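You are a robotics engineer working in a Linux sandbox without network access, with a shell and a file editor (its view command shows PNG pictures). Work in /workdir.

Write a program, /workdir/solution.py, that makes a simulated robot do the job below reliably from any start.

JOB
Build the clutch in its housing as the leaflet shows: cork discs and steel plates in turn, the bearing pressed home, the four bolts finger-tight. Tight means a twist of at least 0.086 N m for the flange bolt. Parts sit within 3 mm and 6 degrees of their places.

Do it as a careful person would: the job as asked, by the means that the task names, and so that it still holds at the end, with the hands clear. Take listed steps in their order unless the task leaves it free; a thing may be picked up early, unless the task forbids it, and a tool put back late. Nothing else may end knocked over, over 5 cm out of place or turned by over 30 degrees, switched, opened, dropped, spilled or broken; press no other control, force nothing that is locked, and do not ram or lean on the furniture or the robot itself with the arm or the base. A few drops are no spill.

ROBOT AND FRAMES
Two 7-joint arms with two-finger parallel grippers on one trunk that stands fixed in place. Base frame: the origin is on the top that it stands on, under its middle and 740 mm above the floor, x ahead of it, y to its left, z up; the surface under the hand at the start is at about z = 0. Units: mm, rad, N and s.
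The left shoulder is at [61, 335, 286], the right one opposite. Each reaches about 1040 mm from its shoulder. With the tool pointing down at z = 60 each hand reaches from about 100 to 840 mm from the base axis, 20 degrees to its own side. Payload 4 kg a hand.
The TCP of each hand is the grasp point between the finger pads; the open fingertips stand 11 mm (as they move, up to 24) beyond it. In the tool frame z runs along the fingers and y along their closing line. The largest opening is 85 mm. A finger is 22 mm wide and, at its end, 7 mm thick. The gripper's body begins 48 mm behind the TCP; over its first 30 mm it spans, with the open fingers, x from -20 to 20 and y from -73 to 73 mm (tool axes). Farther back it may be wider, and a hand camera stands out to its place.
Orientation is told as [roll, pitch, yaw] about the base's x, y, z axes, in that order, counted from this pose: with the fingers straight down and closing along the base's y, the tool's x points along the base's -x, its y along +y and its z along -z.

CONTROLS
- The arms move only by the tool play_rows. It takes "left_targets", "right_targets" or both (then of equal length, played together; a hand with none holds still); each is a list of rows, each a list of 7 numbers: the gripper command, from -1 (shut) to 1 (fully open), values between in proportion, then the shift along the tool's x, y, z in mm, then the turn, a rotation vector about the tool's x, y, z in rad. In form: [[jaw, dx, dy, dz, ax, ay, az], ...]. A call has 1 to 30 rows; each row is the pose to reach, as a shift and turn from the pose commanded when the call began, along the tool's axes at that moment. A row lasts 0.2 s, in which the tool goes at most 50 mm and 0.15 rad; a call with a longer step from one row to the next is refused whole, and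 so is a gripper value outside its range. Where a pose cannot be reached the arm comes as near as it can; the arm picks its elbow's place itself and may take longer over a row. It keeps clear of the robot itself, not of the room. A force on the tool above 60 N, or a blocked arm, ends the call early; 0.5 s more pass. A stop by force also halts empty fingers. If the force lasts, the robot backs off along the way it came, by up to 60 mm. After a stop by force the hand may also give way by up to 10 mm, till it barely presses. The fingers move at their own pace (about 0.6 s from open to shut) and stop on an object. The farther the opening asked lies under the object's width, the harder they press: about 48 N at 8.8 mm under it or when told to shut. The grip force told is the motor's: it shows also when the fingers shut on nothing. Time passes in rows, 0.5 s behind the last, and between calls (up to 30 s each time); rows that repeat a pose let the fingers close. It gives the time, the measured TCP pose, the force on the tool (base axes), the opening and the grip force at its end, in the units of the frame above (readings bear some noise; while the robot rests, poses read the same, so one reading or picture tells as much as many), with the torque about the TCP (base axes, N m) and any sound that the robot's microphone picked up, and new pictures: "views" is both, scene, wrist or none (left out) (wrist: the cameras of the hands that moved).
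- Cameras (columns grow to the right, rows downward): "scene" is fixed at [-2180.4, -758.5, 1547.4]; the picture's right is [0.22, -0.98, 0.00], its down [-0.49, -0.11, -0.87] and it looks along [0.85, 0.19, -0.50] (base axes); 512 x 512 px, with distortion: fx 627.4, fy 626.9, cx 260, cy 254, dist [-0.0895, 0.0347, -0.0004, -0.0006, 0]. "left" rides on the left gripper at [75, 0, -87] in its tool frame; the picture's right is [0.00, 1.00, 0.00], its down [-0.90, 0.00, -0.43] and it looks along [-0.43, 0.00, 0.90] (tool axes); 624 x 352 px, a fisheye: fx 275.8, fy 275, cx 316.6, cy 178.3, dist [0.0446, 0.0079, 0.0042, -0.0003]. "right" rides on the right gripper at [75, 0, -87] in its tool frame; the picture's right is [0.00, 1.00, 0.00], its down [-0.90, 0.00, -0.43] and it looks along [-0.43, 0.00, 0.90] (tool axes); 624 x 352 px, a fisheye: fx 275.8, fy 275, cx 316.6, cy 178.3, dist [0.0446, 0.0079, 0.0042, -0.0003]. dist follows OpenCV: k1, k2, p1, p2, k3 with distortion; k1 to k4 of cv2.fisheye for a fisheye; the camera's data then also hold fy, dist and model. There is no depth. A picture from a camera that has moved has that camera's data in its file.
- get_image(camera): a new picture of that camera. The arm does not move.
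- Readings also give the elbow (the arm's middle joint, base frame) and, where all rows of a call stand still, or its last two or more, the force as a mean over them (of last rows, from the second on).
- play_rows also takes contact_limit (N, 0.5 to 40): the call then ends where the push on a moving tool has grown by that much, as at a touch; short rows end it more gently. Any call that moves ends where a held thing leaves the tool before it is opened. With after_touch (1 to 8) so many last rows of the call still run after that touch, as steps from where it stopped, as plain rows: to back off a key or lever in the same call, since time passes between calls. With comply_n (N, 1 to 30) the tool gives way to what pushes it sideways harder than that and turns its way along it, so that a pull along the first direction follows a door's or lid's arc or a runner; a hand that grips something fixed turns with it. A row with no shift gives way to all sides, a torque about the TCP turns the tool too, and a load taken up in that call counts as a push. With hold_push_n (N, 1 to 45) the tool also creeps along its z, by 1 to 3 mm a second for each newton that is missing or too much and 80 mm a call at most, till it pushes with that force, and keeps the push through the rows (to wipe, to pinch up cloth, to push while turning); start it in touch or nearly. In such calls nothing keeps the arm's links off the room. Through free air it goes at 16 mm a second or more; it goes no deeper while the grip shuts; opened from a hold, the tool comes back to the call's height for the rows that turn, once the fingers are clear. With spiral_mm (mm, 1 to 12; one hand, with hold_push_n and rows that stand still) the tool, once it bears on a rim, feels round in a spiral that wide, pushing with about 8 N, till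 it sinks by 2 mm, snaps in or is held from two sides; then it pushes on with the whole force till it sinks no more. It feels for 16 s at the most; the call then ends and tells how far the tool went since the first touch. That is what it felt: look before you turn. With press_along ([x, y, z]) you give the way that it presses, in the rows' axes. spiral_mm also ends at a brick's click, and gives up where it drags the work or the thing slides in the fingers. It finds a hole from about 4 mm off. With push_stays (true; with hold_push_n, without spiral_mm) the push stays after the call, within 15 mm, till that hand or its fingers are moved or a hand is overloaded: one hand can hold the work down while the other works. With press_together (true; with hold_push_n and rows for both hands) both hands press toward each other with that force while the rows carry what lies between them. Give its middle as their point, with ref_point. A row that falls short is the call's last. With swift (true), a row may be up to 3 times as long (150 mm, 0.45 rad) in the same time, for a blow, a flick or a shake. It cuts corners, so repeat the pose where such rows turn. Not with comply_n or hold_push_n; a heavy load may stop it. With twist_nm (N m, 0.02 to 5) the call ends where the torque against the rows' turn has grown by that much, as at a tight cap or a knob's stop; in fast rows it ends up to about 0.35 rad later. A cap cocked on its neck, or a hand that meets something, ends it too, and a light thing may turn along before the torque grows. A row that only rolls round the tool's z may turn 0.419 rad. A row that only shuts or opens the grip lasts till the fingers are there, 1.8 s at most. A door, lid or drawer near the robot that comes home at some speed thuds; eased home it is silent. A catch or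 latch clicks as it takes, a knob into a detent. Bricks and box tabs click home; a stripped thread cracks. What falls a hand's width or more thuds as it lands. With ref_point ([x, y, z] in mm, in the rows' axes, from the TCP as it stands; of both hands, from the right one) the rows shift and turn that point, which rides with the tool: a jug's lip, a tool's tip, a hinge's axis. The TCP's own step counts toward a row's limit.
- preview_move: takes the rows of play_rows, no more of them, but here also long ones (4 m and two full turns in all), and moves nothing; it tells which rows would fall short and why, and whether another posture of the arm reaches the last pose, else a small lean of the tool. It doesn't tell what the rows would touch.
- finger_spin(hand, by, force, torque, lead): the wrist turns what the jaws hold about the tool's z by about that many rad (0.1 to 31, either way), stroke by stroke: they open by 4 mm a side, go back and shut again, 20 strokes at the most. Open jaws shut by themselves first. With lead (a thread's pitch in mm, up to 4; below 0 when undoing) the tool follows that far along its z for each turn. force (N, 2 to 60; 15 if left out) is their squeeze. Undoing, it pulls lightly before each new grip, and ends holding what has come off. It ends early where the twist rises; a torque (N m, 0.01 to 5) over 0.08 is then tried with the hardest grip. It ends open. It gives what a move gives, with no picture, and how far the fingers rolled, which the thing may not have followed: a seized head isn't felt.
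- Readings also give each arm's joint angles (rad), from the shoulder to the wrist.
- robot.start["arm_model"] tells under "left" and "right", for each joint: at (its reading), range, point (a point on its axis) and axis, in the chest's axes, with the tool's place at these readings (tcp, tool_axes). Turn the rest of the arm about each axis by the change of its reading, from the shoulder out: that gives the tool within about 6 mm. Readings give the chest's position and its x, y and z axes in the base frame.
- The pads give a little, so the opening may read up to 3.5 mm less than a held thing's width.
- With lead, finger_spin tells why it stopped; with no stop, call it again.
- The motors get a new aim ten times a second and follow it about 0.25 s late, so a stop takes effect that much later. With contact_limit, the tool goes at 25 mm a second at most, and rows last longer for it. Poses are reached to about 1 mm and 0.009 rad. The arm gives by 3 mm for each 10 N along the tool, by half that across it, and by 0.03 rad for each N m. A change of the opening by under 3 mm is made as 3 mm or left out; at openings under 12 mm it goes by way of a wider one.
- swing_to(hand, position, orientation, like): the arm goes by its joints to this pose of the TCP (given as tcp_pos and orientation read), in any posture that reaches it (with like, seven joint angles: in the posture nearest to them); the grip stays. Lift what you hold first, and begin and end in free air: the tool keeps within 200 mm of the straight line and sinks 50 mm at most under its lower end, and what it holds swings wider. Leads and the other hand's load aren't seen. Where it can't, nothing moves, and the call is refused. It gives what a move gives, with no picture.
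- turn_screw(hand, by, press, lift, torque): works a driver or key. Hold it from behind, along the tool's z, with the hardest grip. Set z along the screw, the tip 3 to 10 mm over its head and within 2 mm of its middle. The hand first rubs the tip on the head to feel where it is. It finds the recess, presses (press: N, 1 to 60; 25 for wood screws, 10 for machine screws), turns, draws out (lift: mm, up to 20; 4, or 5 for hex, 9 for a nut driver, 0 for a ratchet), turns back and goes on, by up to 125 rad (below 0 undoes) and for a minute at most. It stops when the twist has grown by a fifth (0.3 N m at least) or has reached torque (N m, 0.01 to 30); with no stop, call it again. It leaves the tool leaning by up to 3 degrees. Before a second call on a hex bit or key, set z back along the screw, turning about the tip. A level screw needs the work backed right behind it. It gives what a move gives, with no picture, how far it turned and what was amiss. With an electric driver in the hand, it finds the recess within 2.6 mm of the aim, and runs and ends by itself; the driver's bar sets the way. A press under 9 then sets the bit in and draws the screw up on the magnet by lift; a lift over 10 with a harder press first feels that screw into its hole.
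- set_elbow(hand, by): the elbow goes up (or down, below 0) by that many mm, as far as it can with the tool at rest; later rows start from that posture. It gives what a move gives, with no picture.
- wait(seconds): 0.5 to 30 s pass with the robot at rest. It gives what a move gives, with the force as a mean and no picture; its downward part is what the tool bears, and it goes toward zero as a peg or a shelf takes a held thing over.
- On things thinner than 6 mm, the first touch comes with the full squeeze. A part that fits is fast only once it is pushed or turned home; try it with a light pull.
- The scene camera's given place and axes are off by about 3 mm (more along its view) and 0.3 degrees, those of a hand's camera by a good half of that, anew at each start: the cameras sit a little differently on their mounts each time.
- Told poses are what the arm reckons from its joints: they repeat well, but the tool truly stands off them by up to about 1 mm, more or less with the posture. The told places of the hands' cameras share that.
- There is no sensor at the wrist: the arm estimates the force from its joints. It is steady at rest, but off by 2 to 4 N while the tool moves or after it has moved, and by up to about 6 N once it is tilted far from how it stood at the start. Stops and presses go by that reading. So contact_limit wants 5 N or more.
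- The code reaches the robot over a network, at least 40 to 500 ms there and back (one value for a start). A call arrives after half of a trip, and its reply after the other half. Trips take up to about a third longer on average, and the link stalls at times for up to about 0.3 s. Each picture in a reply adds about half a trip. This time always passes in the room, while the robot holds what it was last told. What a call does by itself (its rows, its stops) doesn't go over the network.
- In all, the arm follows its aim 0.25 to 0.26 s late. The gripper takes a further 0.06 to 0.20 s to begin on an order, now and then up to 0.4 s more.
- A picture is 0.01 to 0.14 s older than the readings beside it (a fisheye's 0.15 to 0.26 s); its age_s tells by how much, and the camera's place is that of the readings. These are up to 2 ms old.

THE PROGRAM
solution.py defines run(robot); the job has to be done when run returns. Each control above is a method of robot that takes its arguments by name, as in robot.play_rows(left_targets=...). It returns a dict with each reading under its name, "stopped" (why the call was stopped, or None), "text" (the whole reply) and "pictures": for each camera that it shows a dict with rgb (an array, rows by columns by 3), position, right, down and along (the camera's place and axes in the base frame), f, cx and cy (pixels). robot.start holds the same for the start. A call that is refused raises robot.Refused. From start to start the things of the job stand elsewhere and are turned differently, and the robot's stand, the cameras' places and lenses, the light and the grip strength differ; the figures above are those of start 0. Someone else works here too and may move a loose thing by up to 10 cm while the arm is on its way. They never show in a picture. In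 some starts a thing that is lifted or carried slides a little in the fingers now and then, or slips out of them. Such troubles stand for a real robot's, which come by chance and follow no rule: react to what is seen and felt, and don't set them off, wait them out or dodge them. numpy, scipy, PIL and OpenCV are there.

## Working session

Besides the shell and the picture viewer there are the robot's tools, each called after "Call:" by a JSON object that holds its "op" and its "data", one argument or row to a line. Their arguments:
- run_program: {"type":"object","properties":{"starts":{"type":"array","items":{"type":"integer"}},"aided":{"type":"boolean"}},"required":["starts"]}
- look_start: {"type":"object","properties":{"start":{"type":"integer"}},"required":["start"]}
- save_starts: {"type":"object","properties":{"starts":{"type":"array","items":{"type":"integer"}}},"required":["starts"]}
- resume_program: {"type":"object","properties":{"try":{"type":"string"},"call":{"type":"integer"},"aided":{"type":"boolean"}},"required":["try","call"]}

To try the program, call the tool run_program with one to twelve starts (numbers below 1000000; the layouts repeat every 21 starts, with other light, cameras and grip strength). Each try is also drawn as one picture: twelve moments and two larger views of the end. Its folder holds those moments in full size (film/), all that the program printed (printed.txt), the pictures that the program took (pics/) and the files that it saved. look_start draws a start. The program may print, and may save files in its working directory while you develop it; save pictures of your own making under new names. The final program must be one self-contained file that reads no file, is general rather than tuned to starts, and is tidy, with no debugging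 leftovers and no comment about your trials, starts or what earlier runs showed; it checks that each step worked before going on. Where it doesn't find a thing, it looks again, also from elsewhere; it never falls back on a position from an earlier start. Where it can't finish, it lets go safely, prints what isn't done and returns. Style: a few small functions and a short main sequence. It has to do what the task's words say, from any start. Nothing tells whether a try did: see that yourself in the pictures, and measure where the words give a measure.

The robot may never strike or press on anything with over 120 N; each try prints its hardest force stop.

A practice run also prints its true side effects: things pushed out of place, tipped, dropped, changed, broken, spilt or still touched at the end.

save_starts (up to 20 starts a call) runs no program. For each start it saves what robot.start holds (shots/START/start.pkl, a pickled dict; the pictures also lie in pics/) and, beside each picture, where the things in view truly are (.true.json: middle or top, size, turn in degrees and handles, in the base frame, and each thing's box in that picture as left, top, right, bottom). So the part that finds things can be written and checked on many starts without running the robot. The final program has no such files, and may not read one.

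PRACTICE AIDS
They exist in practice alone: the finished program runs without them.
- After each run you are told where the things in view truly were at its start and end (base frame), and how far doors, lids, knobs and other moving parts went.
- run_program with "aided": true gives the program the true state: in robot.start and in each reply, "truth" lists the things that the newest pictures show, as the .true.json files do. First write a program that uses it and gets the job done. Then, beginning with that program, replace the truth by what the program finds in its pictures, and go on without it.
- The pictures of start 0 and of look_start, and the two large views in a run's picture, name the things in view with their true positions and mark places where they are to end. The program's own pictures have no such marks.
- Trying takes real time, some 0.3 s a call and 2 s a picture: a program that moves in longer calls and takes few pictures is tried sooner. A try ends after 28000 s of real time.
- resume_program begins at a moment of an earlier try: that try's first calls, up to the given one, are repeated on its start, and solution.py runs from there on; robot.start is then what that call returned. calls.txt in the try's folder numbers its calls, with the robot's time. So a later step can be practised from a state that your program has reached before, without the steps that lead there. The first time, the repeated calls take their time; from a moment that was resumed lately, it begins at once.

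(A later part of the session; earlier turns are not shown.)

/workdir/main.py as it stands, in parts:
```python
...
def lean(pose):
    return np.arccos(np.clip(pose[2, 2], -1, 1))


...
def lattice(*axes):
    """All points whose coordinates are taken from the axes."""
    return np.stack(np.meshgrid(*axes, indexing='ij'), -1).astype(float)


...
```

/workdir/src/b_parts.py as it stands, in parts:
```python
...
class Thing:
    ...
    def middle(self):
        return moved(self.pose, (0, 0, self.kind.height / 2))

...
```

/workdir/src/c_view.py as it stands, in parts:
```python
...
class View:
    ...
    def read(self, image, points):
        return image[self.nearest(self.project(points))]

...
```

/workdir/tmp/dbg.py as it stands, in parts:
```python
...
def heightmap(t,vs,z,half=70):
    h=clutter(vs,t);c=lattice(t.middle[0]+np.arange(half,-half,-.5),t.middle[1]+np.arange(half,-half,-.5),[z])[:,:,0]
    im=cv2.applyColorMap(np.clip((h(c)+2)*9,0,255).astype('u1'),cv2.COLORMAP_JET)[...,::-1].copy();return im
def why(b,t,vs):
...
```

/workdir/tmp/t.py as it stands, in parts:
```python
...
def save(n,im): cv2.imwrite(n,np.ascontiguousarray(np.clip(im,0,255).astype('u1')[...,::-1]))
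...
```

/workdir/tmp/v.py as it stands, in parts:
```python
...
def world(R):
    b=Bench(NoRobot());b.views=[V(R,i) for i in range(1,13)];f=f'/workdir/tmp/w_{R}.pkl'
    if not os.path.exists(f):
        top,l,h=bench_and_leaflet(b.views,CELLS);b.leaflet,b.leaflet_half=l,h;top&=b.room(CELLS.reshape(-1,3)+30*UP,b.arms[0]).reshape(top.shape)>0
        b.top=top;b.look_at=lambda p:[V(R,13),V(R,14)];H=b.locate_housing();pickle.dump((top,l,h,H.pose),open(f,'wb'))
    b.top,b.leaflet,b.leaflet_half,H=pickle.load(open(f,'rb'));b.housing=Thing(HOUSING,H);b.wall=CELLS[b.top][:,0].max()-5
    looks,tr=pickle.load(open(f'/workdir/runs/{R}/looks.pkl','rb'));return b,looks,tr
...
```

```bash
cd /workdir; cat src/f_bench.py src/g_plan.py
```

```text
# ---------------------------------------------------------------- the bench

CELLS = lattice(np.arange(-120, 820, CELL), np.arange(-1020, 860, CELL), [0])[:, :, 0]
# The lines along which the cameras sweep the bench, as (x, z): at first, and where that did not do.
SWEEPS = ([(300, 370)], [(210, 300), (430, 310)])
# How a close look is taken, by preference: the tool's pitch and the camera's distance.
LOOKS = ((-0.25, 180), (-0.25, 220), (-0.75, 190), (0.15, 190), (-1.1, 200), (0.5, 200))
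HEADROOM = 76   # over the housing and whatever lies on the bench


class Bench:
    """What is known of the bench, and how the arms move and look about over it."""

    def __init__(self, robot):
        self.arms = [Arm(robot, 'left'), Arm(robot, 'right')]
        self.wall, self.leaflet, self.leaflet_half = 700, shift(500), 1000
        self.housing, self.built, self.loose = None, [], {}
        self.views, self.leads, self.put_aside, self.top = [], {}, [], None
        self.chance = np.random.default_rng(0)

    @property
    def things(self):
        """The housing, what is built into it, and the large loose parts whose places are known."""
        return [thing for thing in (self.housing, *self.built, *self.loose.values()) if thing]

    def heard(self, sound):
        return any(sound in arm.heard for arm in self.arms)

    def room(self, points, arm):
        """How far the points are from the bench, the wall, the leaflet and the robot's columns."""
        x, y, z = points.T
        behind, aside, _ = moved(inv(self.leaflet), points).T
        leaflet = np.max([0.485 * z - 0.875 * behind, abs(aside) - self.leaflet_half, z - 295], 0) - 8
        ahead = x - np.clip(x, 35, SHOULDER[0])
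        own = np.maximum(np.hypot(ahead, y - arm.sign * SHOULDER[1]) - 54, z - 340)
        other = np.hypot(ahead, y + arm.sign * SHOULDER[1]) - 58
        foot = np.maximum(np.hypot(x, y) - 55, z - 100)
        bracket = np.max([abs(x) - 79, abs(y) - 32, abs(z - 102) - 24], 0)
        return np.min([z + 1, self.wall - x, leaflet, own, other, foot, bracket, np.hypot(x + 0.19 * z, y) - 36], 0)

    def is_clear(self, shape, arm, things):
        low = shape[shape[:, 2] - shape[:, 3] < 115]
        return (self.room(shape[:, :3], arm) > shape[:, 3]).all() and not any(thing.meets(low) for thing in things)

    def can_be(self, arm, tool, like=None, opening=None):
        """Whether the arm reaches this pose, clear of everything."""
        joints = arm.posture(tool, like)
        return joints is not None and self.is_clear(arm.shape(tool, joints, opening), arm, self.things)

    def can_swing(self, arm, start, end, spare=0):
        shapes = (arm.shape(arm.links(joints)[2], joints) + (0, 0, 0, spare) for joints in np.linspace(start, end, 14)[1:-1])
        return all(lowest(shape) > 112 and self.is_clear(shape, arm, []) for shape in shapes)

    def over(self, arm, tool, spare=3):
        """The pose over this one from which the arm swings clear to its middle posture, or None."""
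        goal = arm.posture(tool)
        for height in (130, 210, 310) if goal is not None else ():
            above = arm.raised(tool, height + spare)
            joints = arm.posture(above, goal)
            if joints is not None and self.can_swing(arm, arm.middle, joints, spare):
                return above, joints
        return None

    def travel(self, arm, target, within=2.5):
        """Takes the tool up, across and down to the target, the other arm being out of the way."""
        for other in self.arms:
            if other is not arm and not other.resting:
                self.cross(other, other.rest)
        self.cross(arm, target)
        arm.reach(target, within=within)

    def cross(self, arm, target):
        """Takes the tool over the target: straight if that is near and clear, else by the joints."""
        for height in (HEADROOM, 130):
            start, end = arm.raised(arm.pose, height), arm.raised(target, height)
            if all(self.can_be(arm, pose, arm.joints) for pose in straight(start, end, 20, 0.2)):
                arm.reach(start)
                return arm.reach(end)
        leaving, arriving = self.over(arm, arm.pose, 0), self.over(arm, target) or self.over(arm, target, -2)
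        if not arriving:
            raise Trouble(f'the {arm.side} arm has no clear way')
        arm.move(leaving[0] if leaving else arm.raised(arm.pose, 210))
        if not self.can_swing(arm, arm.joints, arriving[1]):
            arm.swing(arm.middle)
        arm.swing(arriving[1], arriving[0])

    def effort(self, arm, joints):
        """A cost of getting the arm to these joint angles, with a little chance so that tries differ."""
        failed = sum(abs(joints - other).max() < 0.2 for other in arm.mishaps)
        way = 0.2 * abs(joints - arm.joints).max() + 0.3 * arm.resting
        return strain(joints) + way + 0.5 * failed + 0.1 * self.chance.random()

    def survey(self, sweep):
        """Looks over the whole bench with both cameras."""
        self.views, self.leads = [], {}
        for arm in self.arms:
            arm.grip(OPEN)
            axes, shots = tool_axes(arm.sign * pi / 2, -0.2), []
            for (x, z), y in product(sweep, np.linspace(-70, 680, 6) if arm.sign > 0 else np.linspace(-30, -780, 6)):
                tool = shift(*(x, y, z) - (axes @ MOUNT)[:3, 3]) @ axes
                if self.can_be(arm, tool):
                    self.travel(arm, tool)
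                    shots.append((arm.picture(), arm.pose))
            arm.optics = arm.optics or calibrated([picture for picture, _ in shots])
            self.views += [View(picture, tool, OPEN, *arm.optics) for picture, tool in shots]
        if self.top is None:
            self.top, self.leaflet, self.leaflet_half = bench_and_leaflet(self.views, CELLS)
            self.wall = CELLS[self.top][:, 0].max() - 10
            self.top &= self.room(CELLS.reshape(-1, 3) + 30 * UP, self.arms[0]).reshape(self.top.shape) > 0

    def can_see(self, arm, tool, point):
        sight = np.linspace(point + 10 * UP, (tool @ MOUNT)[:3, 3], 16)
        return (self.room(sight, arm).min() > 5 and lowest(arm.shape(tool)) > HEADROOM
                and self.can_be(arm, tool) and self.over(arm, tool))

    def look_at(self, point, sides=(120, 0, 120)):
        """Close views of the point from places well apart, each about so far to one side of it."""
        point, options, views = np.r_[point[:2], max(point[2], 14)], [], []
        for arm in self.arms:
            arm.grip(OPEN)
            for (rank, (pitch, distance)), yaw, side in product(enumerate(LOOKS), around(16), (-120, -60, 0, 60, 120)):
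                axes = tool_axes(yaw, pitch)
                tool = shift(*point - moved(axes @ MOUNT, (side, -35, distance))) @ axes
                joints = arm.posture(tool)
                if joints is not None:
                    options.append((0.4 * rank, gap((tool @ MOUNT)[:3, 3], point), arm, tool, joints))
        for side in sides:
            options.sort(key=lambda option: option[0] + abs(option[1] - side) / 80 + self.effort(option[2], option[4]))
            for _, _, arm, tool, _ in options:
                if all(gap((tool @ MOUNT)[:3, 3], view.eye) > 100 for view in views) and self.can_see(arm, tool, point):
                    self.travel(arm, tool)
                    views.append(arm.look())
                    break
        return views

    def locate_housing(self):
        for _, point in spots(HOUSING, self.views, CELLS, [8]):
            if self.on_top(point):
                housing = measure(HOUSING, point, [view for view in self.views if gap(view.eye, point) < 260], [])
                views = self.look_at(housing.middle)
                housing = fit(housing, views, [], (3, 3, 0.3, FIXED, FIXED, 0.05))
                if convincing(housing, views, []):
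                    return housing
        raise Trouble('the housing was not found')

    def on_top(self, point):
        row, column = np.clip(np.rint((point - CELLS[0, 0])[:2] / CELL), 0, np.array(self.top.shape) - 1).astype(int)
        return self.top[row, column]

    def on_clutch(self, point):
        return gap(point, self.housing.middle) < 115 and point[2] > 33

    def expect(self, thing):
        """Makes the thing's place the first at which its kind is looked for."""
        near = gap(thing.middle, self.housing.middle) < 115
        self.likely_places(thing.kind).insert(0, np.r_[thing.middle[:2], 70 if near else 14])

    def likely_places(self, kind):
        """Where the last survey shows something like this kind of part."""
        if kind not in self.leads:
            points = [point for _, point in spots(kind, self.views, CELLS, [kind.face[2] + 4, kind.face[2] + 12])]
            self.leads[kind] = [point for point in points if self.on_top(point) and all(
                thing.kind is kind or gap(point, thing.middle) > min(thing.kind.radius, 70) for thing in self.things)][:6]
        return self.leads[kind]

    def recognise(self, kind, point, views, reach=130):
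        """The loose part of this kind that the views show near the point, or None."""
        others = [thing for thing in self.things if thing is not self.loose.get(kind)]
        steps = np.arange(-reach - kind.radius, reach + kind.radius, CELL)
        cells = lattice(point[0] + steps, point[1] + steps, [0])[:, :, 0]
        high = self.on_clutch(point)
        found = spots(kind, views, cells, kind.face[2] + np.arange(-4, 97 if high else 21, 4)) if len(views) > 1 else []
        for _, spot in sorted(found[:8 if high else 4], key=lambda found: gap(found[1], point) / 200 - found[0]):
            free = high or all(gap(spot, thing.middle) > 45 for thing in others)
            if free and gap(spot, point) < reach and self.on_top(spot):
                thing = measure(kind, spot, views, others)
                if convincing(thing, views, others) and all(thing.apart_from(other) for other in others):
                    return thing
        return None

    def find(self, kind):
        """A loose part of this kind, measured from near by; and the views that show it."""
        for sweep in (*SWEEPS, None):
            leads = self.likely_places(kind)
            while leads:
                point = leads.pop(0)
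                views = self.look_at(point)
                thing = self.recognise(kind, point, views)
                if thing and gap(thing.middle, point) > 35:
                    views = self.look_at(thing.middle)
                    thing = self.recognise(kind, thing.middle, views)
                if thing:
                    leads.insert(0, thing.middle)
                    if kind in (CENTRE, PLATE):
                        self.loose[kind] = thing
                    return thing, views
            if sweep:
                self.survey(sweep)
        raise Trouble(f'the {kind.name} was not found')

    def free_spots(self, radius):
        """Bare places on the bench with room round them, those that both arms reach well first."""
        taken = sum(view.read(view.colours, CELLS) > 1 for view in self.views) > 1
        room = CELL * cv2.distanceTransform((self.top & ~taken).astype(np.uint8), cv2.DIST_L2, 5)
        for point, size in self.put_aside:
            room = np.minimum(room, gap(CELLS, point) - size)
        bases = np.array([gap(CELLS, SHOULDER * (1, arm.sign, 1)) for arm in self.arms])
        cost = ((300 - bases.min(0)).clip(0) + (bases.max(0) - 640).clip(0)
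                + 3 * (radius + 60 - room).clip(0) + 1e4 * (room < radius + 25))
        found = []
        while len(found) < 6 and cost.min() < 1e4:
            found.append(CELLS.reshape(-1, 3)[cost.argmin()])
            cost[gap(CELLS, found[-1]) < 150] = 1e4
        return found


# ---------------------------------------------------------------- choosing a grasp

RELEASE = 4.5   # by how much the fingers open to let go


@dataclass
class Grasp:
    tool: np.ndarray   # in the part's frame
    width: float
    cost: float


@dataclass
class Plan:
    cost: float
    arm: Arm
    grasp: Grasp
    opening: float     # of the fingers as they come down round the part
    start: np.ndarray  # the part's pose, turned as it is taken
    end: np.ndarray    # its pose when it is let go


@cache
def grasps(kind):
    """The ways in which the pads can hold a part without the hand touching it elsewhere."""
    found = []
    for grip in kind.grips:
        hand = hand_balls(round(grip.width))
        for pitch, offset, (rank, depth) in product(radians(grip.pitches), grip.offsets, enumerate(grip.depths)):
            tool = grip.frame @ turn(y=-pitch) @ DOWN @ shift(-offset, 0, depth - tip(grip.width))
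            body = moved(inv(tool), kind.body)
            wider = body[abs(body[:, 1]) > grip.width / 2 + 0.8]
            if (finger_distance(wider, grip.width) > 0.5).all() and (
                    kind.distance(moved(tool, hand[:, :3])) > hand[:, 3] - 1.2).all():
                found.append(Grasp(tool, grip.width, grip.cost + 0.03 * abs(offset) + 0.2 * rank))
    return found


def awkwardness(tool):
    """A cost of leaning the tool, the more with its camera underneath."""
    return 0.6 * np.arccos(np.clip(-tool[..., 2, 2], -1, 1)) + np.maximum(0, -tool[..., 2, 0])


def by_ease(bench, arm, poses, grasp, lift=0):
    """Those poses of the part at which the arm can hold it so, as (cost, pose, joint angles), the easiest first."""
    tools, hand = poses @ grasp.tool, hand_balls(round(grasp.width))
    over_bench = (tools[:, 2, :3] @ hand[:, :3].T - hand[:, 3]).min(1) + tools[:, 2, 3] + lift > -1
    postures = [(pose, arm.posture(pose @ grasp.tool)) for pose in poses[over_bench & (tools[:, 2, 2] < 0.05)]]
    return sorted(((awkwardness(pose @ grasp.tool) + bench.effort(arm, joints), pose, joints)
                   for pose, joints in postures if joints is not None), key=first)


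def ways_to_take(bench, arm, thing, grasp, options, heights):
    """The options in which the fingers get round the thing, as (cost, pose, opening)."""
    others = [other for other in bench.things if other is not thing]
    slack = 1 if thing.kind.small else -0.3
    for (cost, pose, joints), (extra, play) in product(options, ((0, 12), (0.25, 7), (0.8, 4.5))):
        tool, opening = pose @ grasp.tool, grasp.width + play
        shape = np.vstack([arm.shape(tool, joints, opening), arm.shape(tool, None, grasp.width)])
        low = shape[shape[:, 2] < 28]
        passed = np.vstack([moved(inv(shift(z=lift) @ tool), thing.body) for lift in (0, 4, 8, 14)])
        if (bench.is_clear(shape, arm, others) and (heights(low[:, :3]) < low[:, 2] - low[:, 3] + slack).all()
                and finger_distance(passed, opening).min() > 0.5):
            yield cost + extra, pose, opening


def ways_to_leave(bench, arm, thing, grasp, options, lifts):
    """The options, raised by the least of the lifts at which the fingers have room to open, as (cost, pose)."""
    others = [other for other in bench.things if other is not thing]
    for cost, goal, joints in options:
        def has_room(lift):
            return all(bench.is_clear(arm.shape(shift(z=lift) @ goal @ grasp.tool, joints, width), arm, others)
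                       for width in (grasp.width + RELEASE, grasp.width))

        if has_room(lifts[-1]):
            lift = lifts[bisect_left(lifts, True, key=has_room)]
            yield cost + 0.03 * lift, shift(z=lift) @ goal


def alike_poses(thing):
    """The poses in which the thing lies just as it does. The washer is taken off its board only along that."""
    on_board = thing.kind is WASHER and 10 < thing.pose[2, 3] < 25
    return np.array([thing.pose @ turn(z=angle) for angle in around(2 if on_board else thing.kind.folds or 16)])


def can_take(bench, thing, heights):
    return any(any(ways_to_take(bench, arm, thing, grasp, by_ease(bench, arm, alike_poses(thing), grasp), heights))
               for grasp, arm in product(grasps(thing.kind), bench.arms))


def can_bring(bench, arm, kind, grasp, pose):
    """Whether the arm has a clear way to that pose of a part that it holds so."""
    arm.load = Thing(kind, inv(grasp.tool))
    way = bench.over(arm, shift(z=25) @ pose @ grasp.tool)
    arm.load = None
    return way is not None


def plan_move(bench, thing, views, goals, lifts):
    """The cheapest arm and grasp that take the thing to one of the goals, or None."""
    turns, heights, pairs, plans = alike_poses(thing), clutter(views, thing), [], []
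    for grasp, arm in product(grasps(thing.kind), bench.arms):
        starts = by_ease(bench, arm, turns, grasp)
        ends = starts and by_ease(bench, arm, np.array(goals), grasp, lifts[-1])
        if ends:
            pairs.append((grasp.cost + starts[0][0] + ends[0][0], grasp, arm, starts, ends))
    for bound, grasp, arm, starts, ends in sorted(pairs, key=first):
        if plans and (bound > min(plan.cost for plan in plans) or len(plans) > 6):
            break
        starts = sorted(islice(ways_to_take(bench, arm, thing, grasp, starts, heights), 4), key=first)
        ends = starts and sorted(islice(ways_to_leave(bench, arm, thing, grasp, ends, lifts), 4), key=first)
        start, end = (next((way for way in ways if ends and can_bring(bench, arm, thing.kind, grasp, way[1])), None)
                      for ways in (starts, ends))
        if start and end:
            plans.append(Plan(grasp.cost + start[0] + end[0], arm, grasp, start[2], start[1], end[1]))
    return min(plans, key=lambda plan: plan.cost, default=None)
```

```bash
cd /workdir; cat src/h_job.py; cat harness.py
```

```text
# ---------------------------------------------------------------- the job

@dataclass
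class Step:
    """A step of the leaflet. Heights are those of the part's underside."""
    kind: Kind
    level: float     # where it ends
    mouth: float     # where it first meets what guides it down
    highest: float   # from where it slides home by itself
    at: tuple = (0, 0)


STEPS = [Step(WASHER, 34, 62, 42), Step(CENTRE, 38, 62, 41),
         *[Step(STEEL if k % 2 else CORK, 41.5 + 2.5 * k + 0.5 * (k % 2), 68, 77) for k in range(7)],
         Step(PLATE, 59.5, 92, 87), Step(BEARING, 71.5, 77.5, 75), Step(PIN, 72.5, 80.5, 77.5),
         *[Step(SPRING, 67.5, 92, 86, at) for at in POSTS], *[Step(BOLT, 84, 92, 87, at) for at in POSTS]]
# The openings at which the fingertips bear on a part's face, either side of what it goes over.
STRADDLE = {WASHER: 25, CORK: 84, STEEL: 84, PLATE: 64}
BOLT_TIGHT, THREAD = 78, 1.0
TRIES = 8


def seat(bench, step):
    """The pose in which the step's part ends: the cork discs follow the housing, the others the centre."""
    base = next((thing for thing in bench.built if thing.kind is CENTRE and step.kind is not CORK), bench.housing)
    return shift(z=bench.housing.pose[2, 3] + step.level - base.pose[2, 3]) @ base.pose @ shift(*step.at)


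def clutch_as_seen(bench, views, kind, held=()):
    """The motion from where the clutch is reckoned to be to where the views show it; its centre has some play."""
    change, _ = fit_together([bench.housing, *bench.built], views, held, (1.5, 1.5, 0.7, 0.002, 0.002, 0.01))
    housing, *built = [Thing(thing.kind, change @ thing.pose) for thing in (bench.housing, *bench.built)]
    inner = [thing for thing in built if thing.kind not in (WASHER, CORK, STEEL)]
    if inner and kind is not CORK:
        others = [housing, *held, *(thing for thing in built if thing not in inner)]
        change = fit_together(inner, views, others, (0.4, 0.4, 0.1, FIXED, FIXED, 0.03))[0] @ change
    return change


def pick_up(bench, thing, plan):
    arm, kind = plan.arm, thing.kind
    others = [other for other in bench.things if other is not thing]
    arm.mishaps.append(arm.posture(plan.start @ plan.grasp.tool))
    arm.grip(plan.opening)
    bench.travel(arm, shift(z=28) @ plan.start @ plan.grasp.tool)
    view = arm.look()
    seen = fit(thing, [view], others, (1.5, 1.5, 0.2, FIXED, FIXED, 0.05), (3, 2, 1.5, 1.5))
    if seen.score < 0.3 or likeness(seen, [view], others) < 0.35:
        raise Trouble(f'the {kind.name} is no longer there')
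    pose = seen.pose @ inv(thing.pose) @ plan.start
    tool = pose @ plan.grasp.tool
    flush = lowest(arm.shape(tool, None, plan.grasp.width)) < thing.body[:, 2].min() + 0.6 and not kind.small
    arm.reach(shift(z=18) @ tool, 10, within=0.4)
    arm.move(shift(z=-0.8 * flush) @ tool, 5, contact_limit=15)
    if arm.pose[2, 3] > tool[2, 3] + 1.5:
        raise Trouble(f'the fingers met something beside the {kind.name}')
    miss = inv(tool) @ arm.pose
    arm.grip(0)
    arm.span = plan.grasp.width
    if not arm.holds:
        arm.grip(plan.opening)
        raise Trouble(f'the fingers missed the {kind.name}')
    arm.load = Thing(kind, shift(-miss[0, 3], 0, -miss[2, 3]) @ inv(plan.grasp.tool))
    arm.mishaps.pop()
    bench.loose.pop(kind, None)
    bench.likely_places(kind).pop(0)
    arm.reach(shift(z=30) @ tool, 10)


def look_at_load(arm):
    """A view from the arm, in which a large load is measured anew."""
    if not arm.holds:
        raise Trouble(f'the {arm.load.kind.name} slipped out')
    view = arm.look()
    if arm.load.kind.radius > 50:
        arm.load = in_fingers(arm.load, view.from_tool())
    return view


def let_go(bench, arm):
    bench.expect(arm.carried)
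    arm.grip(arm.span + RELEASE)
    arm.load = None
    arm.move(shift(z=35) @ arm.pose, 12)


def put_in(bench, step, plan):
    """Lines the held part up over its seat, lowers it in and lets it go."""
    arm, end = plan.arm, plan.end
    above = max(step.mouth - end[2, 3], 0)
    bench.travel(arm, shift(z=above + 15) @ end @ inv(arm.load.pose))
    for width in (2.5, 4, 6):
        for height in (above + 7, above + 3):
            end = clutch_as_seen(bench, [look_at_load(arm)], step.kind, [arm.carried]) @ plan.end
            arm.reach(shift(z=height) @ end @ inv(arm.load.pose), 6, within=0.25)
        arm.move(end @ inv(arm.load.pose), 4, contact_limit=18)
        if arm.holds and arm.carried.pose[2, 3] > step.highest + 1:
            arm.play([np.eye(4)] * 3, hold_push_n=10, spiral_mm=width, press_along=(-arm.pose[2, :3]).tolist())
        if arm.carried.pose[2, 3] < step.highest + 1:
            return let_go(bench, arm)
        arm.move(shift(z=10) @ arm.pose, 6)
    raise Trouble(f'the {step.kind.name} does not go in')


def put_down(bench, plan, pose):
    """Stands the held part on the bench."""
    arm = plan.arm
    bench.travel(arm, shift(z=20) @ pose @ inv(arm.load.pose))
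    if arm.load.kind.radius > 50:
        look_at_load(arm)
    arm.reach(shift(z=10) @ pose @ inv(arm.load.pose), 8, within=0.5)
    arm.move(pose @ inv(arm.load.pose), 3, contact_limit=10)
    thing = Thing(arm.load.kind, pose)
    let_go(bench, arm)
    bench.put_aside.append((thing.middle, thing.kind.radius))
    if thing.kind in (CENTRE, PLATE):
        bench.loose[thing.kind] = thing


def plan_step(bench, step, thing, views):
    """The plan that takes the thing straight to the step's seat, or None."""
    goals = [seat(bench, step) @ turn(z=angle) for angle in around(step.kind.folds if step.kind.radius > 50 else 16)]
    return plan_move(bench, thing, views, goals, np.arange(-0.5, step.highest - step.level, 1.0))


def plans_aside(bench, thing, views):
    """Plans that take the thing to a bare place: upright if the grasp allows that, else lying."""
    kind = thing.kind
    for rest, spot in product([rest for rest in kind.rests if lean(rest) < 3], bench.free_spots(kind.radius)):
        turns = [turn(z=toward) @ rest @ turn(z=angle) for toward in around(12)
                 for angle in (around(kind.folds or 8) if lean(rest) else [0])]
        lifts = (-0.5,) if kind.sides and not lean(rest) else (-0.5, 1, 3, 6, 9, 12)
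        plan = plan_move(bench, thing, views, [kind.resting(axes, spot) for axes in turns], lifts)
        if plan:
            yield plan, Thing(kind, kind.resting(shift(*-plan.end[:3, 3]) @ plan.end, spot))


def set_aside(bench, step, thing, views):
    """Moves the thing to a bare place, if possible one from which it can go to its seat; tells whether it could."""
    best = None
    for plan, landed in plans_aside(bench, thing, views):
        onward = plan_step(bench, step, landed, [])
        best = plan if onward or not best else best
        if onward:
            break
    if best:
        pick_up(bench, thing, best)
        put_down(bench, best, best.end)
    return best is not None


def drag_clear(bench, thing, views):
    """Drags a light thing with the shut fingertips to where a hand gets round it; tells whether there is such a place."""
    heights = clutter(views, thing)
    for distance, angle in product((12, 22, 35), around(8)) if thing.kind.radius < 50 else ():
        way = shift(distance * cos(angle), distance * sin(angle))
        there = Thing(thing.kind, way @ thing.pose)
        body = balls(there.body + 2 * UP, 0.5)
        if ((heights(body[:, :3]) < body[:, 2]).all() and not any(other.meets(body) for other in bench.things)
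                and can_take(bench, there, heights)):
            arm, tool = over_top(bench, np.r_[thing.middle[:2], thing.body[:, 2].max()], 0, around(16))
            arm.grip(0)
            bench.travel(arm, shift(z=10) @ tool)
            arm.move(shift(z=-3) @ tool, 3, contact_limit=6)
            arm.move(way @ arm.pose, 3, hold_push_n=6)
            arm.move(shift(z=40) @ arm.pose, 12)
            return True
    return False


def make_way(bench, step, thing, views):
    """Moves a thing that cannot go to its seat from where it lies, or a small one that lies in the fingers' way."""
    if set_aside(bench, step, thing, views):
        return
    for other in {step.kind: step for step in STEPS if step.kind.small and step.kind is not thing.kind}.values():
        near = bench.recognise(other.kind, thing.middle, views, thing.kind.radius + 30)
        if near:
            bench.expect(near)
            if set_aside(bench, other, near, views) or drag_clear(bench, near, views):
                return
    if not drag_clear(bench, thing, views):
        leads = bench.likely_places(thing.kind)
        leads.append(leads.pop(0))
        raise Trouble(f'no grasp was found for the {thing.kind.name}')


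def rub_in(bench, hanging, home):
    """Presses on the high side of a part that hangs above its seat, and rubs it round so that it drops."""
    kind = hanging.kind
    start = hanging.pose[2, 3] + kind.face[2] + kind.radius * sin(lean(hanging.pose)) + 2
    depth = min(start - home.pose[2, 3] - kind.face[2], 12)
    toward = np.arctan2(hanging.pose[1, 2], hanging.pose[0, 2])
    yaws = [toward + side + aside for side in (pi / 2, -pi / 2) for aside in (0, 0.3, -0.3)]
    arm = come_down_on(bench, home, start - home.pose[2, 3], STRADDLE[kind], yaws)
    arm.play([shift(sin(1.25 * k), sin(1.25 * k + 1.6), depth * k / 28) @ turn(z=0.17 * sin(0.8 * k)) for k in range(28)])
    arm.move(shift(z=40) @ arm.pose, 12)


def is_home(bench, step):
    """Whether the step's part lies at its seat, if need be after it has been rubbed in."""
    home = Thing(step.kind, seat(bench, step))
    for _ in range(4):
        views = bench.look_at(moved(home.pose, (0, 0, step.kind.height)), (60, 60))
        there = Thing(step.kind, clutch_as_seen(bench, views, step.kind, [home]) @ home.pose)
        seen = over_seat(there, step.mouth - step.level, views, bench.things)
        if seen and abs(seen.pose[2, 3] - there.pose[2, 3]) < 2:
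            if step.kind is CENTRE:
                home.pose = home.pose @ turn(z=rotvec(inv(there.pose) @ seen.pose)[2])
            bench.built.append(home)
            bench.leads[step.kind] = [point for point in bench.likely_places(step.kind) if not bench.on_clutch(point)]
            return True
        if not seen or seen.pose[2, 3] < there.pose[2, 3] or step.kind not in STRADDLE:
            break
        rub_in(bench, seen, home)
    return False


def build_in(bench, step):
    """Finds the step's part and puts it in; tells whether it then lies at its seat."""
    if any(bench.on_clutch(point) for point in bench.likely_places(step.kind)) and is_home(bench, step):
        return True
    thing, views = bench.find(step.kind)
    plan = plan_step(bench, step, thing, views)
    if not plan:
        make_way(bench, step, thing, views)
        return False
    pick_up(bench, thing, plan)
    try:
        put_in(bench, step, plan)
    except Trouble:
        if plan.arm.load and plan.arm.holds:
            plan.arm.mishaps.append(plan.arm.posture(plan.end @ plan.grasp.tool))
            put_down(bench, plan, plan.start)
        raise
    return is_home(bench, step)


def over_top(bench, point, opening, yaws):
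    """An arm and the pose in which its fingertips point down, at the point."""
    options = []
    for arm, yaw in product(bench.arms, yaws):
        tool = shift(*point + tip(opening) * UP) @ tool_axes(yaw)
        if bench.can_be(arm, tool, None, opening) and bench.over(arm, tool):
            options.append((bench.effort(arm, arm.posture(tool)) + abs(arm.posture(tool)[6]), arm, tool))
    if not options:
        raise Trouble('no hand gets over the part')
    return min(options, key=lambda option: option[0])[1:]


def come_down_on(bench, thing, height, opening, yaws=around(16)):
    """Brings the fingertips down to that height over the thing's underside, lined up on it."""
    arm, tool = over_top(bench, moved(thing.pose, (0, 0, height)), opening, yaws)
    arm.grip(opening)
    bench.travel(arm, shift(z=20) @ tool)
    tool = clutch_as_seen(bench, [arm.look()], thing.kind) @ tool
    arm.reach(shift(z=10) @ tool, 8, within=0.3)
    arm.move(tool, 4, contact_limit=15)
    return arm


def press_home(bench, bearing):
    """Pushes the bearing with the shut fingertips until it snaps in."""
    arm = come_down_on(bench, bearing, BEARING.height + 2, 0)
    still, deeper = [np.eye(4)] * 15, [shift(z=depth) for depth in (1, 2, 3, 3, 3)]
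    rubbing = [shift(*2 * sin(k * pi / 28) * np.array([cos(k), sin(k)])) for k in range(29)]
    for poses, options in ((still, {'hold_push_n': 30}), (still, {'hold_push_n': 45}), (rubbing, {'hold_push_n': 20}),
                           (still, {'hold_push_n': 45}), (deeper, {})):
        if not bench.heard('snap'):
            arm.play(poses, **options)
    arm.move(shift(z=45) @ arm.pose, 12)
    return bench.heard('snap')


def tighten(bench, bolt):
    """Spins the bolt down until the fingers can turn it no farther with well over the twist that is asked."""
    arm = come_down_on(bench, bolt, 17.8, 21)
    on_head, stalled = inv(bolt.pose) @ arm.pose, False
    for _ in range(8):
        arm.call(arm.robot.finger_spin, hand=arm.side, by=12, lead=THREAD, torque=0.17)
        if 'hold nothing' in arm.reply['text']:
            break
        rolled = abs(arm.reply['fingers rolled'])
        bolt.pose[2, 3] = max(BOLT_TIGHT, bolt.pose[2, 3] - THREAD * rolled / (2 * pi))
        stalled = 'torque asked' in arm.reply['text'] and rolled < 0.15
        if stalled:
            break
        arm.reach(bolt.pose @ on_head, 4, within=0.6)
    arm.move(shift(z=35) @ arm.pose, 12)
    return stalled and bolt.pose[2, 3] < BOLT_TIGHT + 2


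def lies_free(bench, step):
    """Lifts the step's part off whatever other part it lies on; tells whether there was no need or no way to."""
    thing, views = bench.find(step.kind)
    on_bench = thing.body[:, 2].min() < 3 and (step.kind.small or lean(thing.pose) < 0.05)
    return on_bench or not set_aside(bench, step, thing, views)


def free_hands(bench):
    """Sets down what a hand still holds, or notes where it lost it, and lifts the hands off the work."""
    for arm in bench.arms:
        if arm.load and arm.holds:
            arm.move(shift(z=-lowest(arm.shape(arm.pose))) @ arm.pose, 5, contact_limit=10)
            let_go(bench, arm)
        elif arm.load:
            bench.expect(arm.carried)
            arm.load = None
        arm.move(arm.raised(arm.pose, 130), 15)


def persist(tries, action, bench, *arguments):
    """Tries an action until it has worked; tells whether it has."""
    for _ in range(tries):
        try:
            if action(bench, *arguments):
                return True
        except (Trouble, bench.arms[0].robot.Refused) as trouble:
            print(f'Trying again: {trouble}')
            free_hands(bench)
    return False


def carry_out(bench, step):
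    """Does one step of the leaflet; tells whether it is done."""
    if step.kind is BEARING:
        bench.survey(SWEEPS[0])
    finish = {BEARING: press_home, BOLT: tighten}.get(step.kind)
    return persist(TRIES, build_in, bench, step) and (not finish or persist(TRIES, finish, bench, bench.built[-1]))


def run(robot):
    bench, todo = Bench(robot), list(STEPS)
    try:
        bench.survey(SWEEPS[0])
        bench.housing = bench.locate_housing()
        for step in STEPS:
            if step.kind in (CENTRE, PLATE, PIN):
                persist(TRIES, lies_free, bench, step)
        while todo and carry_out(bench, todo[0]):
            todo.pop(0)
    except (Trouble, robot.Refused) as trouble:
        print(f'Stopped: {trouble}')
    free_hands(bench)
    print(f"Not done: {', '.join(step.kind.name for step in todo)}." if todo else 'The clutch is built.')
"""Development harness: logs what main.py does (not part of the final program)."""
import sys,pickle,time,traceback
sys.path.insert(0,'/workdir')
import numpy as np
np.set_printoptions(precision=2,suppress=True,linewidth=200)
import main as M
LOG=open('log.txt','a',buffering=1)
S={'n':0,'robot':None,'clock':0,'truth':None}
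def log(*a): print(f"[{S['clock']:.0f}]",*a,file=LOG)
def desc(t):
    if t is None: return 'None'
    T=t.pose;return f'{t.kind.name} {t.middle.round(1)} lean {np.degrees(M.lean(T)):.1f} yaw {np.degrees(np.arctan2(T[1,0],T[0,0])):.1f} s{t.score:.2f}'
def install(robot):
    S['robot']=robot
    call=M.Arm.call
    def call2(self,control,**a):
        r=call(self,control,**a);S['clock']=self.reply['clock']
        odd=[l[:200] for l in self.reply['text'].split('\n') if 'heard' in l or 'out of reach' in l or 'short' in l or 'spiral' in l or 'first touch' in l]
        if S['clock']>S.get('cap',3500): raise SystemError('clock cap')
        if self.reply['stopped'] or odd: log('   !',self.side,self.reply['stopped'],odd,'p',self.reading('tcp_pos'),'F',self.reading('force'),'w',self.opening)
        return r
    M.Arm.call=call2
    def picture(self):
        r=self.robot.get_image(camera=self.side);p=r['pictures'][self.side];S['n']+=1;p['n']=S['n'];S['truth']=r.get('truth')
        q={k:v for k,v in p.items() if k!='rgb'}
        import cv2
        q['png']=cv2.imencode('.png',np.asarray(p['rgb']))[1]
        pickle.dump(dict(pic=q,tool=self.pose,opening=self.opening,optics=self.optics,side=self.side,truth=r.get('truth'),joints=self.joints),open(f"v{S['n']:03d}.pkl",'wb'))
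        remember();return p
    M.Arm.picture=picture
def true_near(t):
    best=None
    for x in S['truth'] or []:
        if t.kind.name.split()[-1] in x['name'] and (t.kind.name!='spring' or 'plate' not in x['name']) and (t.kind.name[:5]!='steel' or 'steel' in x['name']) and (t.kind.name!='spring plate' or 'spring' in x['name']):
            d=np.linalg.norm(np.array(x['centre'])-t.middle)
            if best is None or d<best[0]: best=d,x
    return f"TRUE {best[1]['centre']} yaw {best[1].get('yaw')} tilt {best[1].get('tilt')}" if best else ''
def guarded(f):
    def g(robot):
        install(robot)
        try: f(robot)
        except SystemError: log('CLOCK CAP')
        except Exception: log(traceback.format_exc());print('CRASH',traceback.format_exc()[-300:])
    return g
ALL={}
def remember():
    for x in S['truth'] or []:
        for k in [k for k in ALL if k[0]==x['name'] and np.linalg.norm(np.array(k[1])-x['centre'])<6]: del ALL[k]
        ALL[(x['name'],tuple(x['centre']))]=x
def tdesc(T): return f"tilt{np.degrees(np.arccos(np.clip(-T[2,2],-1,1))):.0f}{'u' if T[2,0]<-.1 else ''}"
def wrap(owner,name,before=None,after=None):
    f=getattr(owner,name)
    def g(*a,**k):
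        if before: before(*a,**k)
        t0=time.process_time()
        try: r=f(*a,**k)
        except M.Trouble as e:
            if not getattr(e,'told',0): e.told=1;log('TROUBLE in',name,e)
            raise
        S['dt']=time.process_time()-t0
        if after: after(r,*a,**k)
        return r
    setattr(owner,name,g)
def st(T): s=M.step_between(np.eye(4),T);return f'{s[:3].round(1)} {np.degrees(s[3:]).round(1)}'
def chatty():
    wrap(M,'build_in',lambda b,s:log('=== build',s.kind.name,s.level,'built',len(b.built),f'cpu {time.process_time():.0f}'))
    wrap(M,'lies_free',lambda b,k:log('=== lies free',k.kind.name));M.print=lambda *a:(log('PRINT',*a),'again' in a[0] or print(*a))
    wrap(M,'set_aside',lambda b,s,t,v:log('set aside',desc(t)))
    wrap(M.Bench,'survey',lambda b,s:log('survey',S['n']+1))
    wrap(M.Bench,'locate_housing',None,lambda r,b:log('housing',desc(r)))
    wrap(M.Bench,'recognise',None,lambda r,b,k,p,v,*a,**kk:log(' recognise',k.name,np.round(p),[x.picture['n'] for x in v],desc(r),true_near(r) if r else '',f"{S['dt']:.1f}s") if r or len(a)==0 else 0)
    wrap(M,'plan_move',None,lambda p,b,t,*a:log(' plan',f"{p.arm.side} w{p.grasp.width} o{p.opening} tip{M.lowest(p.arm.shape(p.start@p.grasp.tool,None,p.grasp.width)):.1f} {tdesc(p.start@p.grasp.tool)}>{tdesc(p.end@p.grasp.tool)} end{p.end[:3,3].round(1)} c{p.cost:.1f}" if p else None,f"{S['dt']:.1f}s"))
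    wrap(M,'pick_up',None,lambda r,b,t,p:log(' picked v',S['n'],'w',p.arm.opening))
    def b4(arm): S['load']=arm.load.pose
    def aft(r,arm):
        t=M.Thing(arm.load.kind,arm.pose@arm.load.pose,arm.load.score)
        log('  load v',S['n'],'w',arm.opening,st(np.linalg.inv(S['load'])@arm.load.pose),desc(t),true_near(t))
    wrap(M,'look_at_load',b4,aft)
    wrap(M,'clutch_as_seen',None,lambda r,b,*a,**k:log('  clutch v',S['n'],st(np.linalg.inv(b.housing.pose)@r@b.housing.pose)))
    wrap(M,'let_go',lambda b,arm:log('  let go at',desc(M.Thing(arm.load.kind,arm.pose@arm.load.pose)),'F',arm.reading('force')))
    wrap(M,'over_seat',None,lambda r,h,*a:log('  seat v',S['n'],desc(r),true_near(r or h),f"{S['dt']:.1f}s"))
    wrap(M,'rub_in',lambda b,h,o:log('  RUB'))
    wrap(M,'is_home',None,lambda r,b,s:log(' HOME' if r else ' NOT HOME'))
    wrap(M,'put_down',None,lambda r,b,p,T:log(' put down',T[:3,3].round()))
    for n in('press_home','tighten'): wrap(M,n,lambda b,t,n=n:log('=== ',n),lambda r,b,t,n=n:log(n,'done'))
    wrap(M,'persist',None,lambda r,*a:r or log('GAVE UP',a[1].__name__));wrap(M,'free_hands',lambda b:[log('  FREE',a.side,a.holds,desc(a.carried)) for a in b.arms if a.load]);wrap(M.Bench,'find');wrap(M,'put_in')
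TRUEZ={'thrust washer':36,'clutch centre':65,'spring plate':69.5,'bearing':76,'lifter pin':80.5,'spring':80,'flange bolt':96}
def truth_home():
    """is_home is told right by the truth, and the log says so"""
    f=M.is_home
    def g(b,s):
        r=f(b,s);home=M.Thing(s.kind,M.seat(b,s));want=home.middle+[0,0,.5]
        key=s.kind.name.split()[-1] if s.kind is not M.STEEL else 'steel'
        c=[x for x in S['truth'] or [] if key in x['name'] and (s.kind is not M.SPRING or 'plate' not in x['name']) and (s.kind is not M.PLATE or 'spring' in x['name'])]
        d=min([np.linalg.norm(np.array(x['centre'])-want) for x in c],default=99)
        if d<2.5 and not r:
            log('FALSE NOT HOME',round(d,1));b.built.append(home);b.leads[s.kind]=[p for p in b.likely_places(s.kind) if not b.on_clutch(p)];return True
        if d>3 and r: log('FALSE HOME?',round(d,1))
        return r
    M.is_home=g
def bench_first(kinds):
    f=M.build_in;done=set()
    def g(b,s):
        if s.kind in kinds and id(s) not in done:
            t,v=b.find(s.kind);M.set_aside(b,s,t,v);done.add(id(s))
        return f(b,s)
    M.build_in=g
def drops(seed,where,chance=1.0):
    """lets each part fall once: 'lift' over its place, 'clutch' near the housing"""
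    rng=np.random.default_rng(seed);f=M.put_in;done=set()
    def g(b,s,plan):
        if id(s) not in done and rng.random()<chance:
            done.add(id(s));a=plan.arm
            if where=='lift': a.reach(M.shift(z=rng.uniform(30,60))@a.pose)
            else:
                o=rng.normal(0,18,2);b.travel(a,M.shift(*o,max(s.mouth,92 if len(b.built)>1 else 68)-plan.end[2,3]+15)@plan.end@np.linalg.inv(a.load.pose))
            log('DROP',desc(a.carried));a.grip(a.span+12);raise M.Trouble('dropped on purpose')
        done.add(id(s));return f(b,s,plan)
    M.put_in=g
```

```bash
cd /workdir/tmp; cat pl.py dbg.py v.py sets.py; cat smoke.py; nproc
```

```text
from v import *
from multiprocessing import Pool
only=sys.argv[1].split(',') if len(sys.argv)>1 and sys.argv[1] else None
def tdesc(T): return f"tilt{np.degrees(np.arccos(-T[2,2])):.0f}{'u' if T[2,0]<-.1 else ''}"
def one(R):
    b,looks,tr=world(R);out=[];res=[r for r in pickle.load(open('ev.pkl','rb')) if r[1]==R];cnt={}
    for name,_,ns,m,T,p in res:
        k=KIND[name]
        if only and not any(o==name.split()[-1] or o==name for o in only): continue
        if m is None: continue
        pose=m[0]
        if k is PIN and T and T['tilt']==0: pose=shift(*Thing(k,pose).middle[:2],T['centre'][2]-9)
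        t=Thing(k,pose);i=[j for j,s in enumerate(STEPS) if s.kind is k];i=i[cnt.get(k,0)%len(i)];cnt[k]=cnt.get(k,0)+1
        b.built=[]
        for s in STEPS[:i]: b.built.append(Thing(s.kind,seat(b,s)@shift(z=-6*(s.kind is BOLT))))
        st=STEPS[i];vs=[V(R,n) for n in ns];t0=time.process_time()
        goals=[seat(b,st)@turn(z=a) for a in around(k.folds if k.radius>50 else 16)]
        pl=plan_move(b,t,vs,goals,np.arange(-.5,st.highest-st.level,1.));dt=time.process_time()-t0
        ch=''
        if not pl:
            u,w=t,vs
            for hop in range(3):
                best=None
                for p2,landed in plans_aside(b,u,w):
                    on=plan_step(b,st,landed,[])
                    if on or not best: best=p2,landed,on
                    if on: break
                if not best: ch+=' STUCK';break
                p2,u,on=best;w=[];ch+=f" | {p2.arm.side[0]} w{p2.grasp.width} {tdesc(p2.start@p2.grasp.tool)}>{tdesc(p2.end@p2.grasp.tool)} {u.middle.round()} l{np.degrees(lean(u.pose)):.0f}"
                if on: ch+=f' OK c{on.cost:.1f}';break
            dt=time.process_time()-t0
        out.append((name,f"{R[9:]} {t.middle.round()} l{np.degrees(lean(t.pose)):.0f} "+(f"{pl.arm.side[0]} w{pl.grasp.width} o{pl.opening} {tdesc(pl.start@pl.grasp.tool)}>{tdesc(pl.end@pl.grasp.tool)} z{pl.end[2,3]:.1f} c{pl.cost:.1f}" if pl else 'NONE'+ch)+f' {dt:.1f}s',pl.cost if pl else 99))
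    return out
if __name__=='__main__':
    print({k.name:len(grasps(k)) for k in KIND.values()})
    res=sum(Pool(2).map(one,RUNS),[])
    for name in KIND:
        rs=sorted([r for r in res if r[0]==name],key=lambda r:r[2])
        if rs:
            print('==',name,len(rs),'none',sum(r[2]==99 for r in rs))
            for r in rs[-1-sum(r[2]==99 for r in rs):][:13]: print('  ',r[1])
from sets import *
def bench_of(R):
    b=Bench(NoRobot());f=f'/workdir/tmp/w_{R}.pkl';b.views=[V(R,i) for i in range(1,13)]
    if not os.path.exists(f):
        top,l,h=bench_and_leaflet(b.views,CELLS);b.leaflet,b.leaflet_half=l,h;top&=b.room(CELLS.reshape(-1,3)+30*UP,b.arms[0]).reshape(top.shape)>0
        m=[re.search(r'housing housing \[(.*?)\]',x) for x in open(f'/workdir/runs/{R}/log.txt')];H=[float(x) for x in next(x for x in m if x)[1].split()]
        pickle.dump((top,l,h,shift(H[0],H[1],H[2]-34)),open(f,'wb'))
    b.top,b.leaflet,b.leaflet_half,H=pickle.load(open(f,'rb'));b.housing=Thing(HOUSING,H);b.wall=CELLS[b.top][:,0].max()-10;return b
def heightmap(t,vs,z,half=70):
    h=clutter(vs,t);c=lattice(t.middle[0]+np.arange(half,-half,-.5),t.middle[1]+np.arange(half,-half,-.5),[z])[:,:,0]
    im=cv2.applyColorMap(np.clip((h(c)+2)*9,0,255).astype('u1'),cv2.COLORMAP_JET)[...,::-1].copy();return im
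def why(b,t,vs):
    from collections import Counter
    C=Counter();heights=clutter(vs,t);turns=np.array([t.pose@turn(z=a) for a in around(t.kind.folds or 16)]);others=[o for o in b.things if o is not t]
    for g,arm in product(grasps(t.kind),b.arms):
        for cost,pose,j in by_ease(b,arm,turns,g):
            tool=pose@g.tool;o=g.width+7;shape=np.vstack([arm.shape(tool,j,o),arm.shape(tool,None,g.width)]);low=shape[shape[:,2]<28]
            passed=np.vstack([moved(inv(shift(z=l)@tool),t.body) for l in (0,4,8,14)])
            C[arm.side,g.width,'body' if not b.is_clear(shape,arm,others) else 'clutter' if not (heights(low[:,:3])<low[:,2]-low[:,3]-.3).all() else 'self' if finger_distance(passed,o).min()<=.5 else 'ok' if b.over(arm,tool) else 'over']+=1
    return dict(C)
from sv import *
def V(run,n):
    d=pickle.load(open(f'/workdir/runs/{run}/v{n:03d}.pkl','rb'));p=dict(d['pic']);p['rgb']=cv2.imdecode(p['png'],1)
    op=d['optics']
    if op is None:
        for f in sorted(glob.glob(f'/workdir/runs/{run}/v*.pkl'))[::-1]:
            e=pickle.load(open(f,'rb'))
            if e['side']==d['side'] and e['optics'] is not None: op=e['optics'];break
    v=View(p,d['tool'],d['opening'],*op);v.truth=d['truth'];v.side=d['side'];v.joints=d['joints'];v.optics=op;return v
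RUNS=['016_start20']+[f'017_start{s}' for s in (0,1,3,4,5,7,9,11,14,16,17,18)]
KIND={k.name:k for k in NAME.values()}
class NoRobot:
    start=pickle.load(open('/workdir/shots/0/start.pkl','rb'))
def world(R):
    b=Bench(NoRobot());b.views=[V(R,i) for i in range(1,13)];f=f'/workdir/tmp/w_{R}.pkl'
    if not os.path.exists(f):
        top,l,h=bench_and_leaflet(b.views,CELLS);b.leaflet,b.leaflet_half=l,h;top&=b.room(CELLS.reshape(-1,3)+30*UP,b.arms[0]).reshape(top.shape)>0
        b.top=top;b.look_at=lambda p:[V(R,13),V(R,14)];H=b.locate_housing();pickle.dump((top,l,h,H.pose),open(f,'wb'))
    b.top,b.leaflet,b.leaflet_half,H=pickle.load(open(f,'rb'));b.housing=Thing(HOUSING,H);b.wall=CELLS[b.top][:,0].max()-5
    looks,tr=pickle.load(open(f'/workdir/runs/{R}/looks.pkl','rb'));return b,looks,tr
def nearest_true(tr,kind,p):
    c=[t for t in tr if NAME.get(t['name']) is kind and gap(t['centre'],p)<25]
    return min(c,key=lambda t:gap(t['centre'],p)) if c else None
"""collects (run, kind, point, views, truth list) from the logs' recognise lines"""
from v import *
import re
def recs(pat,name):
    out=[]
    for d in sorted(glob.glob('/workdir/runs/'+pat)):
        R=d.split('/')[-1];H=None
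        for l in open(d+'/log.txt'):
            m=re.search(r'housing housing \[(.*?)\]',l)
            if m: H=[float(x) for x in m[1].split()]
            m=re.search(r'recognise '+name+r' \[(.*?)\] \[(.*?)\]',l)
            if m and m[2]: out.append((R,np.array(m[1].split(),float),[int(x) for x in m[2].split(',')],H))
    return out
def true_in(R,ns,kind,p,r=30):
    c=[t for n in ns for t in pickle.load(open(f'/workdir/runs/{R}/v{n:03d}.pkl','rb'))['truth'] or [] if NAME.get(t['name']) is kind and gap(t['centre'],p)<r]
    return min(c,key=lambda t:gap(t['centre'],p)) if c else None
def seats(pat,name):
    out=[]
    for d in sorted(glob.glob('/workdir/runs/'+pat)):
        for l in open(d+'/log.txt'):
            m=re.search(r'seat v (\d+) (None|'+name+r').*TRUE \[(.*?)\]',l)
            if m and m[2]!='None': out.append((d.split('/')[-1],int(m[1]),np.array(m[3].split(','),float)))
    return out
# runs the whole program on a kinematic stand-in with recorded pictures; only catches plain errors
from v import *
from fake import Fake
import main as M,traceback
R='017_start1';b0,looks,tr=world(R);ev=[r for r in pickle.load(open('ev.pkl','rb')) if r[1]==R and r[3]]
r=Fake(1);S={}
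def fs(**k): r.st=dict(r.st,text='torque asked');S['k']=S.get('k',0)+1;r.st['fingers rolled']=12*(S['k']%4>0);r.st[k['hand']+'_tcp_pos']=np.array(r.st[k['hand']+'_tcp_pos'])-[0,0,6];return r.st
r.finger_spin=fs
pr=r.play_rows
def play(**k):
    o=pr(**k);o['text']='heard: snap' if k.get('hold_push_n',0)>20 else '';return o
r.play_rows=play
M.Arm.picture=lambda a:b0.views[0].picture
M.calibrated=lambda p:b0.views[0].optics
sv=M.Bench.survey
def survey(s,w):
    s.top,s.leaflet,s.leaflet_half=b0.top,b0.leaflet,b0.leaflet_half;sv(s,w);s.views=b0.views
M.Bench.survey=survey
la=M.Bench.look_at
def look_at(s,p,*a):
    la(s,p,*a);c=min(looks,key=lambda l:gap(l[1],p))
    return [V(R,n) for n in (c[2] if gap(p,b0.housing.middle)>40 else (13,14))]
M.Bench.look_at=look_at
hh=M.Arm.holds;M.Arm.holds=property(lambda a:hh.fget(a) or True)
for n in ('in_fingers','over_seat'):
    def w(*a,f=getattr(M,n)): f(*a);return a[0]
    setattr(M,n,w)
f0=M.clutch_as_seen
def cs(*a,**k): f0(*a,**k);return np.eye(4)
M.clutch_as_seen=cs
pu=M.pick_up
def pick(b,t,*a):
    f,l=M.fit,M.likeness;M.fit=lambda t,*a,**k:Thing(t.kind,t.pose,1);M.likeness=lambda *a:1
    try: return pu(b,t,*a)
    finally: M.fit,M.likeness=f,l
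M.pick_up=pick
seen=set();M.STEPS[:]=[s for s in STEPS if not(s.kind in seen or seen.add(s.kind)) and s.kind is not PIN];M.TRIES=2
exec(open('/workdir/tmp/smoke_extra.py').read())
M.run(r)
2
```

```bash
cd /workdir/tmp; cat sv.py | head -40; cat > t1.py <<'E'
from dbg import *
ev=pickle.load(open('ev.pkl','rb'))
ims=[]
for R,p in (('016_start20',(396,-366)),('017_start7',(244,-465)),('017_start11',(400,-253)),('017_start16',(266,-266)),('017_start18',(197,-315))):
    b,looks,tr=world(R)
    for name,r,ns,m,T,pp in ev:
        if r==R and name=='steel plate' and m is not None and gap(m[0][:3,3],p)<10:
            t=Thing(STEEL,m[0]);vs=[V(R,n) for n in ns]
            print(R,t.middle.round(1),np.degrees(lean(t.pose)).round(1),why(b,t,vs))
            c=lattice(t.middle[0]+np.arange(80,-80,-.5),t.middle[1]+np.arange(80,-80,-.5),[13])[:,:,0]
            ims+=[v.read(v.rgb,c).astype('u1') for v in vs[:2]]+[heightmap(t,vs,13,80)]
from PIL import Image
Image.fromarray(np.vstack([np.hstack(ims[i:i+3]) for i in range(0,len(ims),3)])).save('o.png')
E
python3 t1.py
```

```text
from t import *
def survey(s):
    f=f'/workdir/tmp/cal{s}.pkl';sv=pickle.load(open(f'/workdir/runs/005_start{s}/survey.pkl','rb'))
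    if not os.path.exists(f): pickle.dump((calibrated(sv[:4]),calibrated(sv[4:])),open(f,'wb'))
    m=pickle.load(open(f,'rb'));return [View(p,told(p),85,*m[i//4]) for i,p in enumerate(sv)]
def truths(s):
    th={}
    for f in glob.glob(f'/workdir/shots/{s}/pics/*.true.json'):
        for t in json.load(open(f))['things']: th[(t['name'],tuple(t['centre']))]=t
    return list(th.values())
NAME={'thrust washer':WASHER,'clutch centre':CENTRE,'cork disc':CORK,'plain steel plate':STEEL,'spring plate':PLATE,'release bearing':BEARING,'lifter pin':PIN,'green spring':SPRING,'flange bolt':BOLT}
016_start20 [ 395.7 -365.6   13. ] 0.0 {('left', 18, 'clutter'): 152, ('right', 18, 'clutter'): 391, ('right', 18, 'body'): 2, ('left', 18, 'body'): 1}
017_start7 [ 244.5 -465.3   12.6] 0.0 {('left', 18, 'clutter'): 24, ('right', 18, 'clutter'): 157, ('left', 18, 'body'): 6, ('right', 18, 'body'): 2}
017_start11 [ 400.2 -252.6   13. ] 0.0 {('left', 18, 'clutter'): 455, ('right', 18, 'clutter'): 411, ('left', 18, 'body'): 4, ('right', 18, 'body'): 4}
017_start16 [ 266.5 -265.6   13. ] 0.0 {('left', 18, 'clutter'): 550, ('left', 18, 'body'): 34, ('right', 18, 'clutter'): 118, ('right', 18, 'body'): 6}
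017_start18 [ 196.7 -315.2   13.6] 0.0 {('left', 18, 'clutter'): 241, ('left', 18, 'body'): 270, ('left', 18, 'over'): 18}
```

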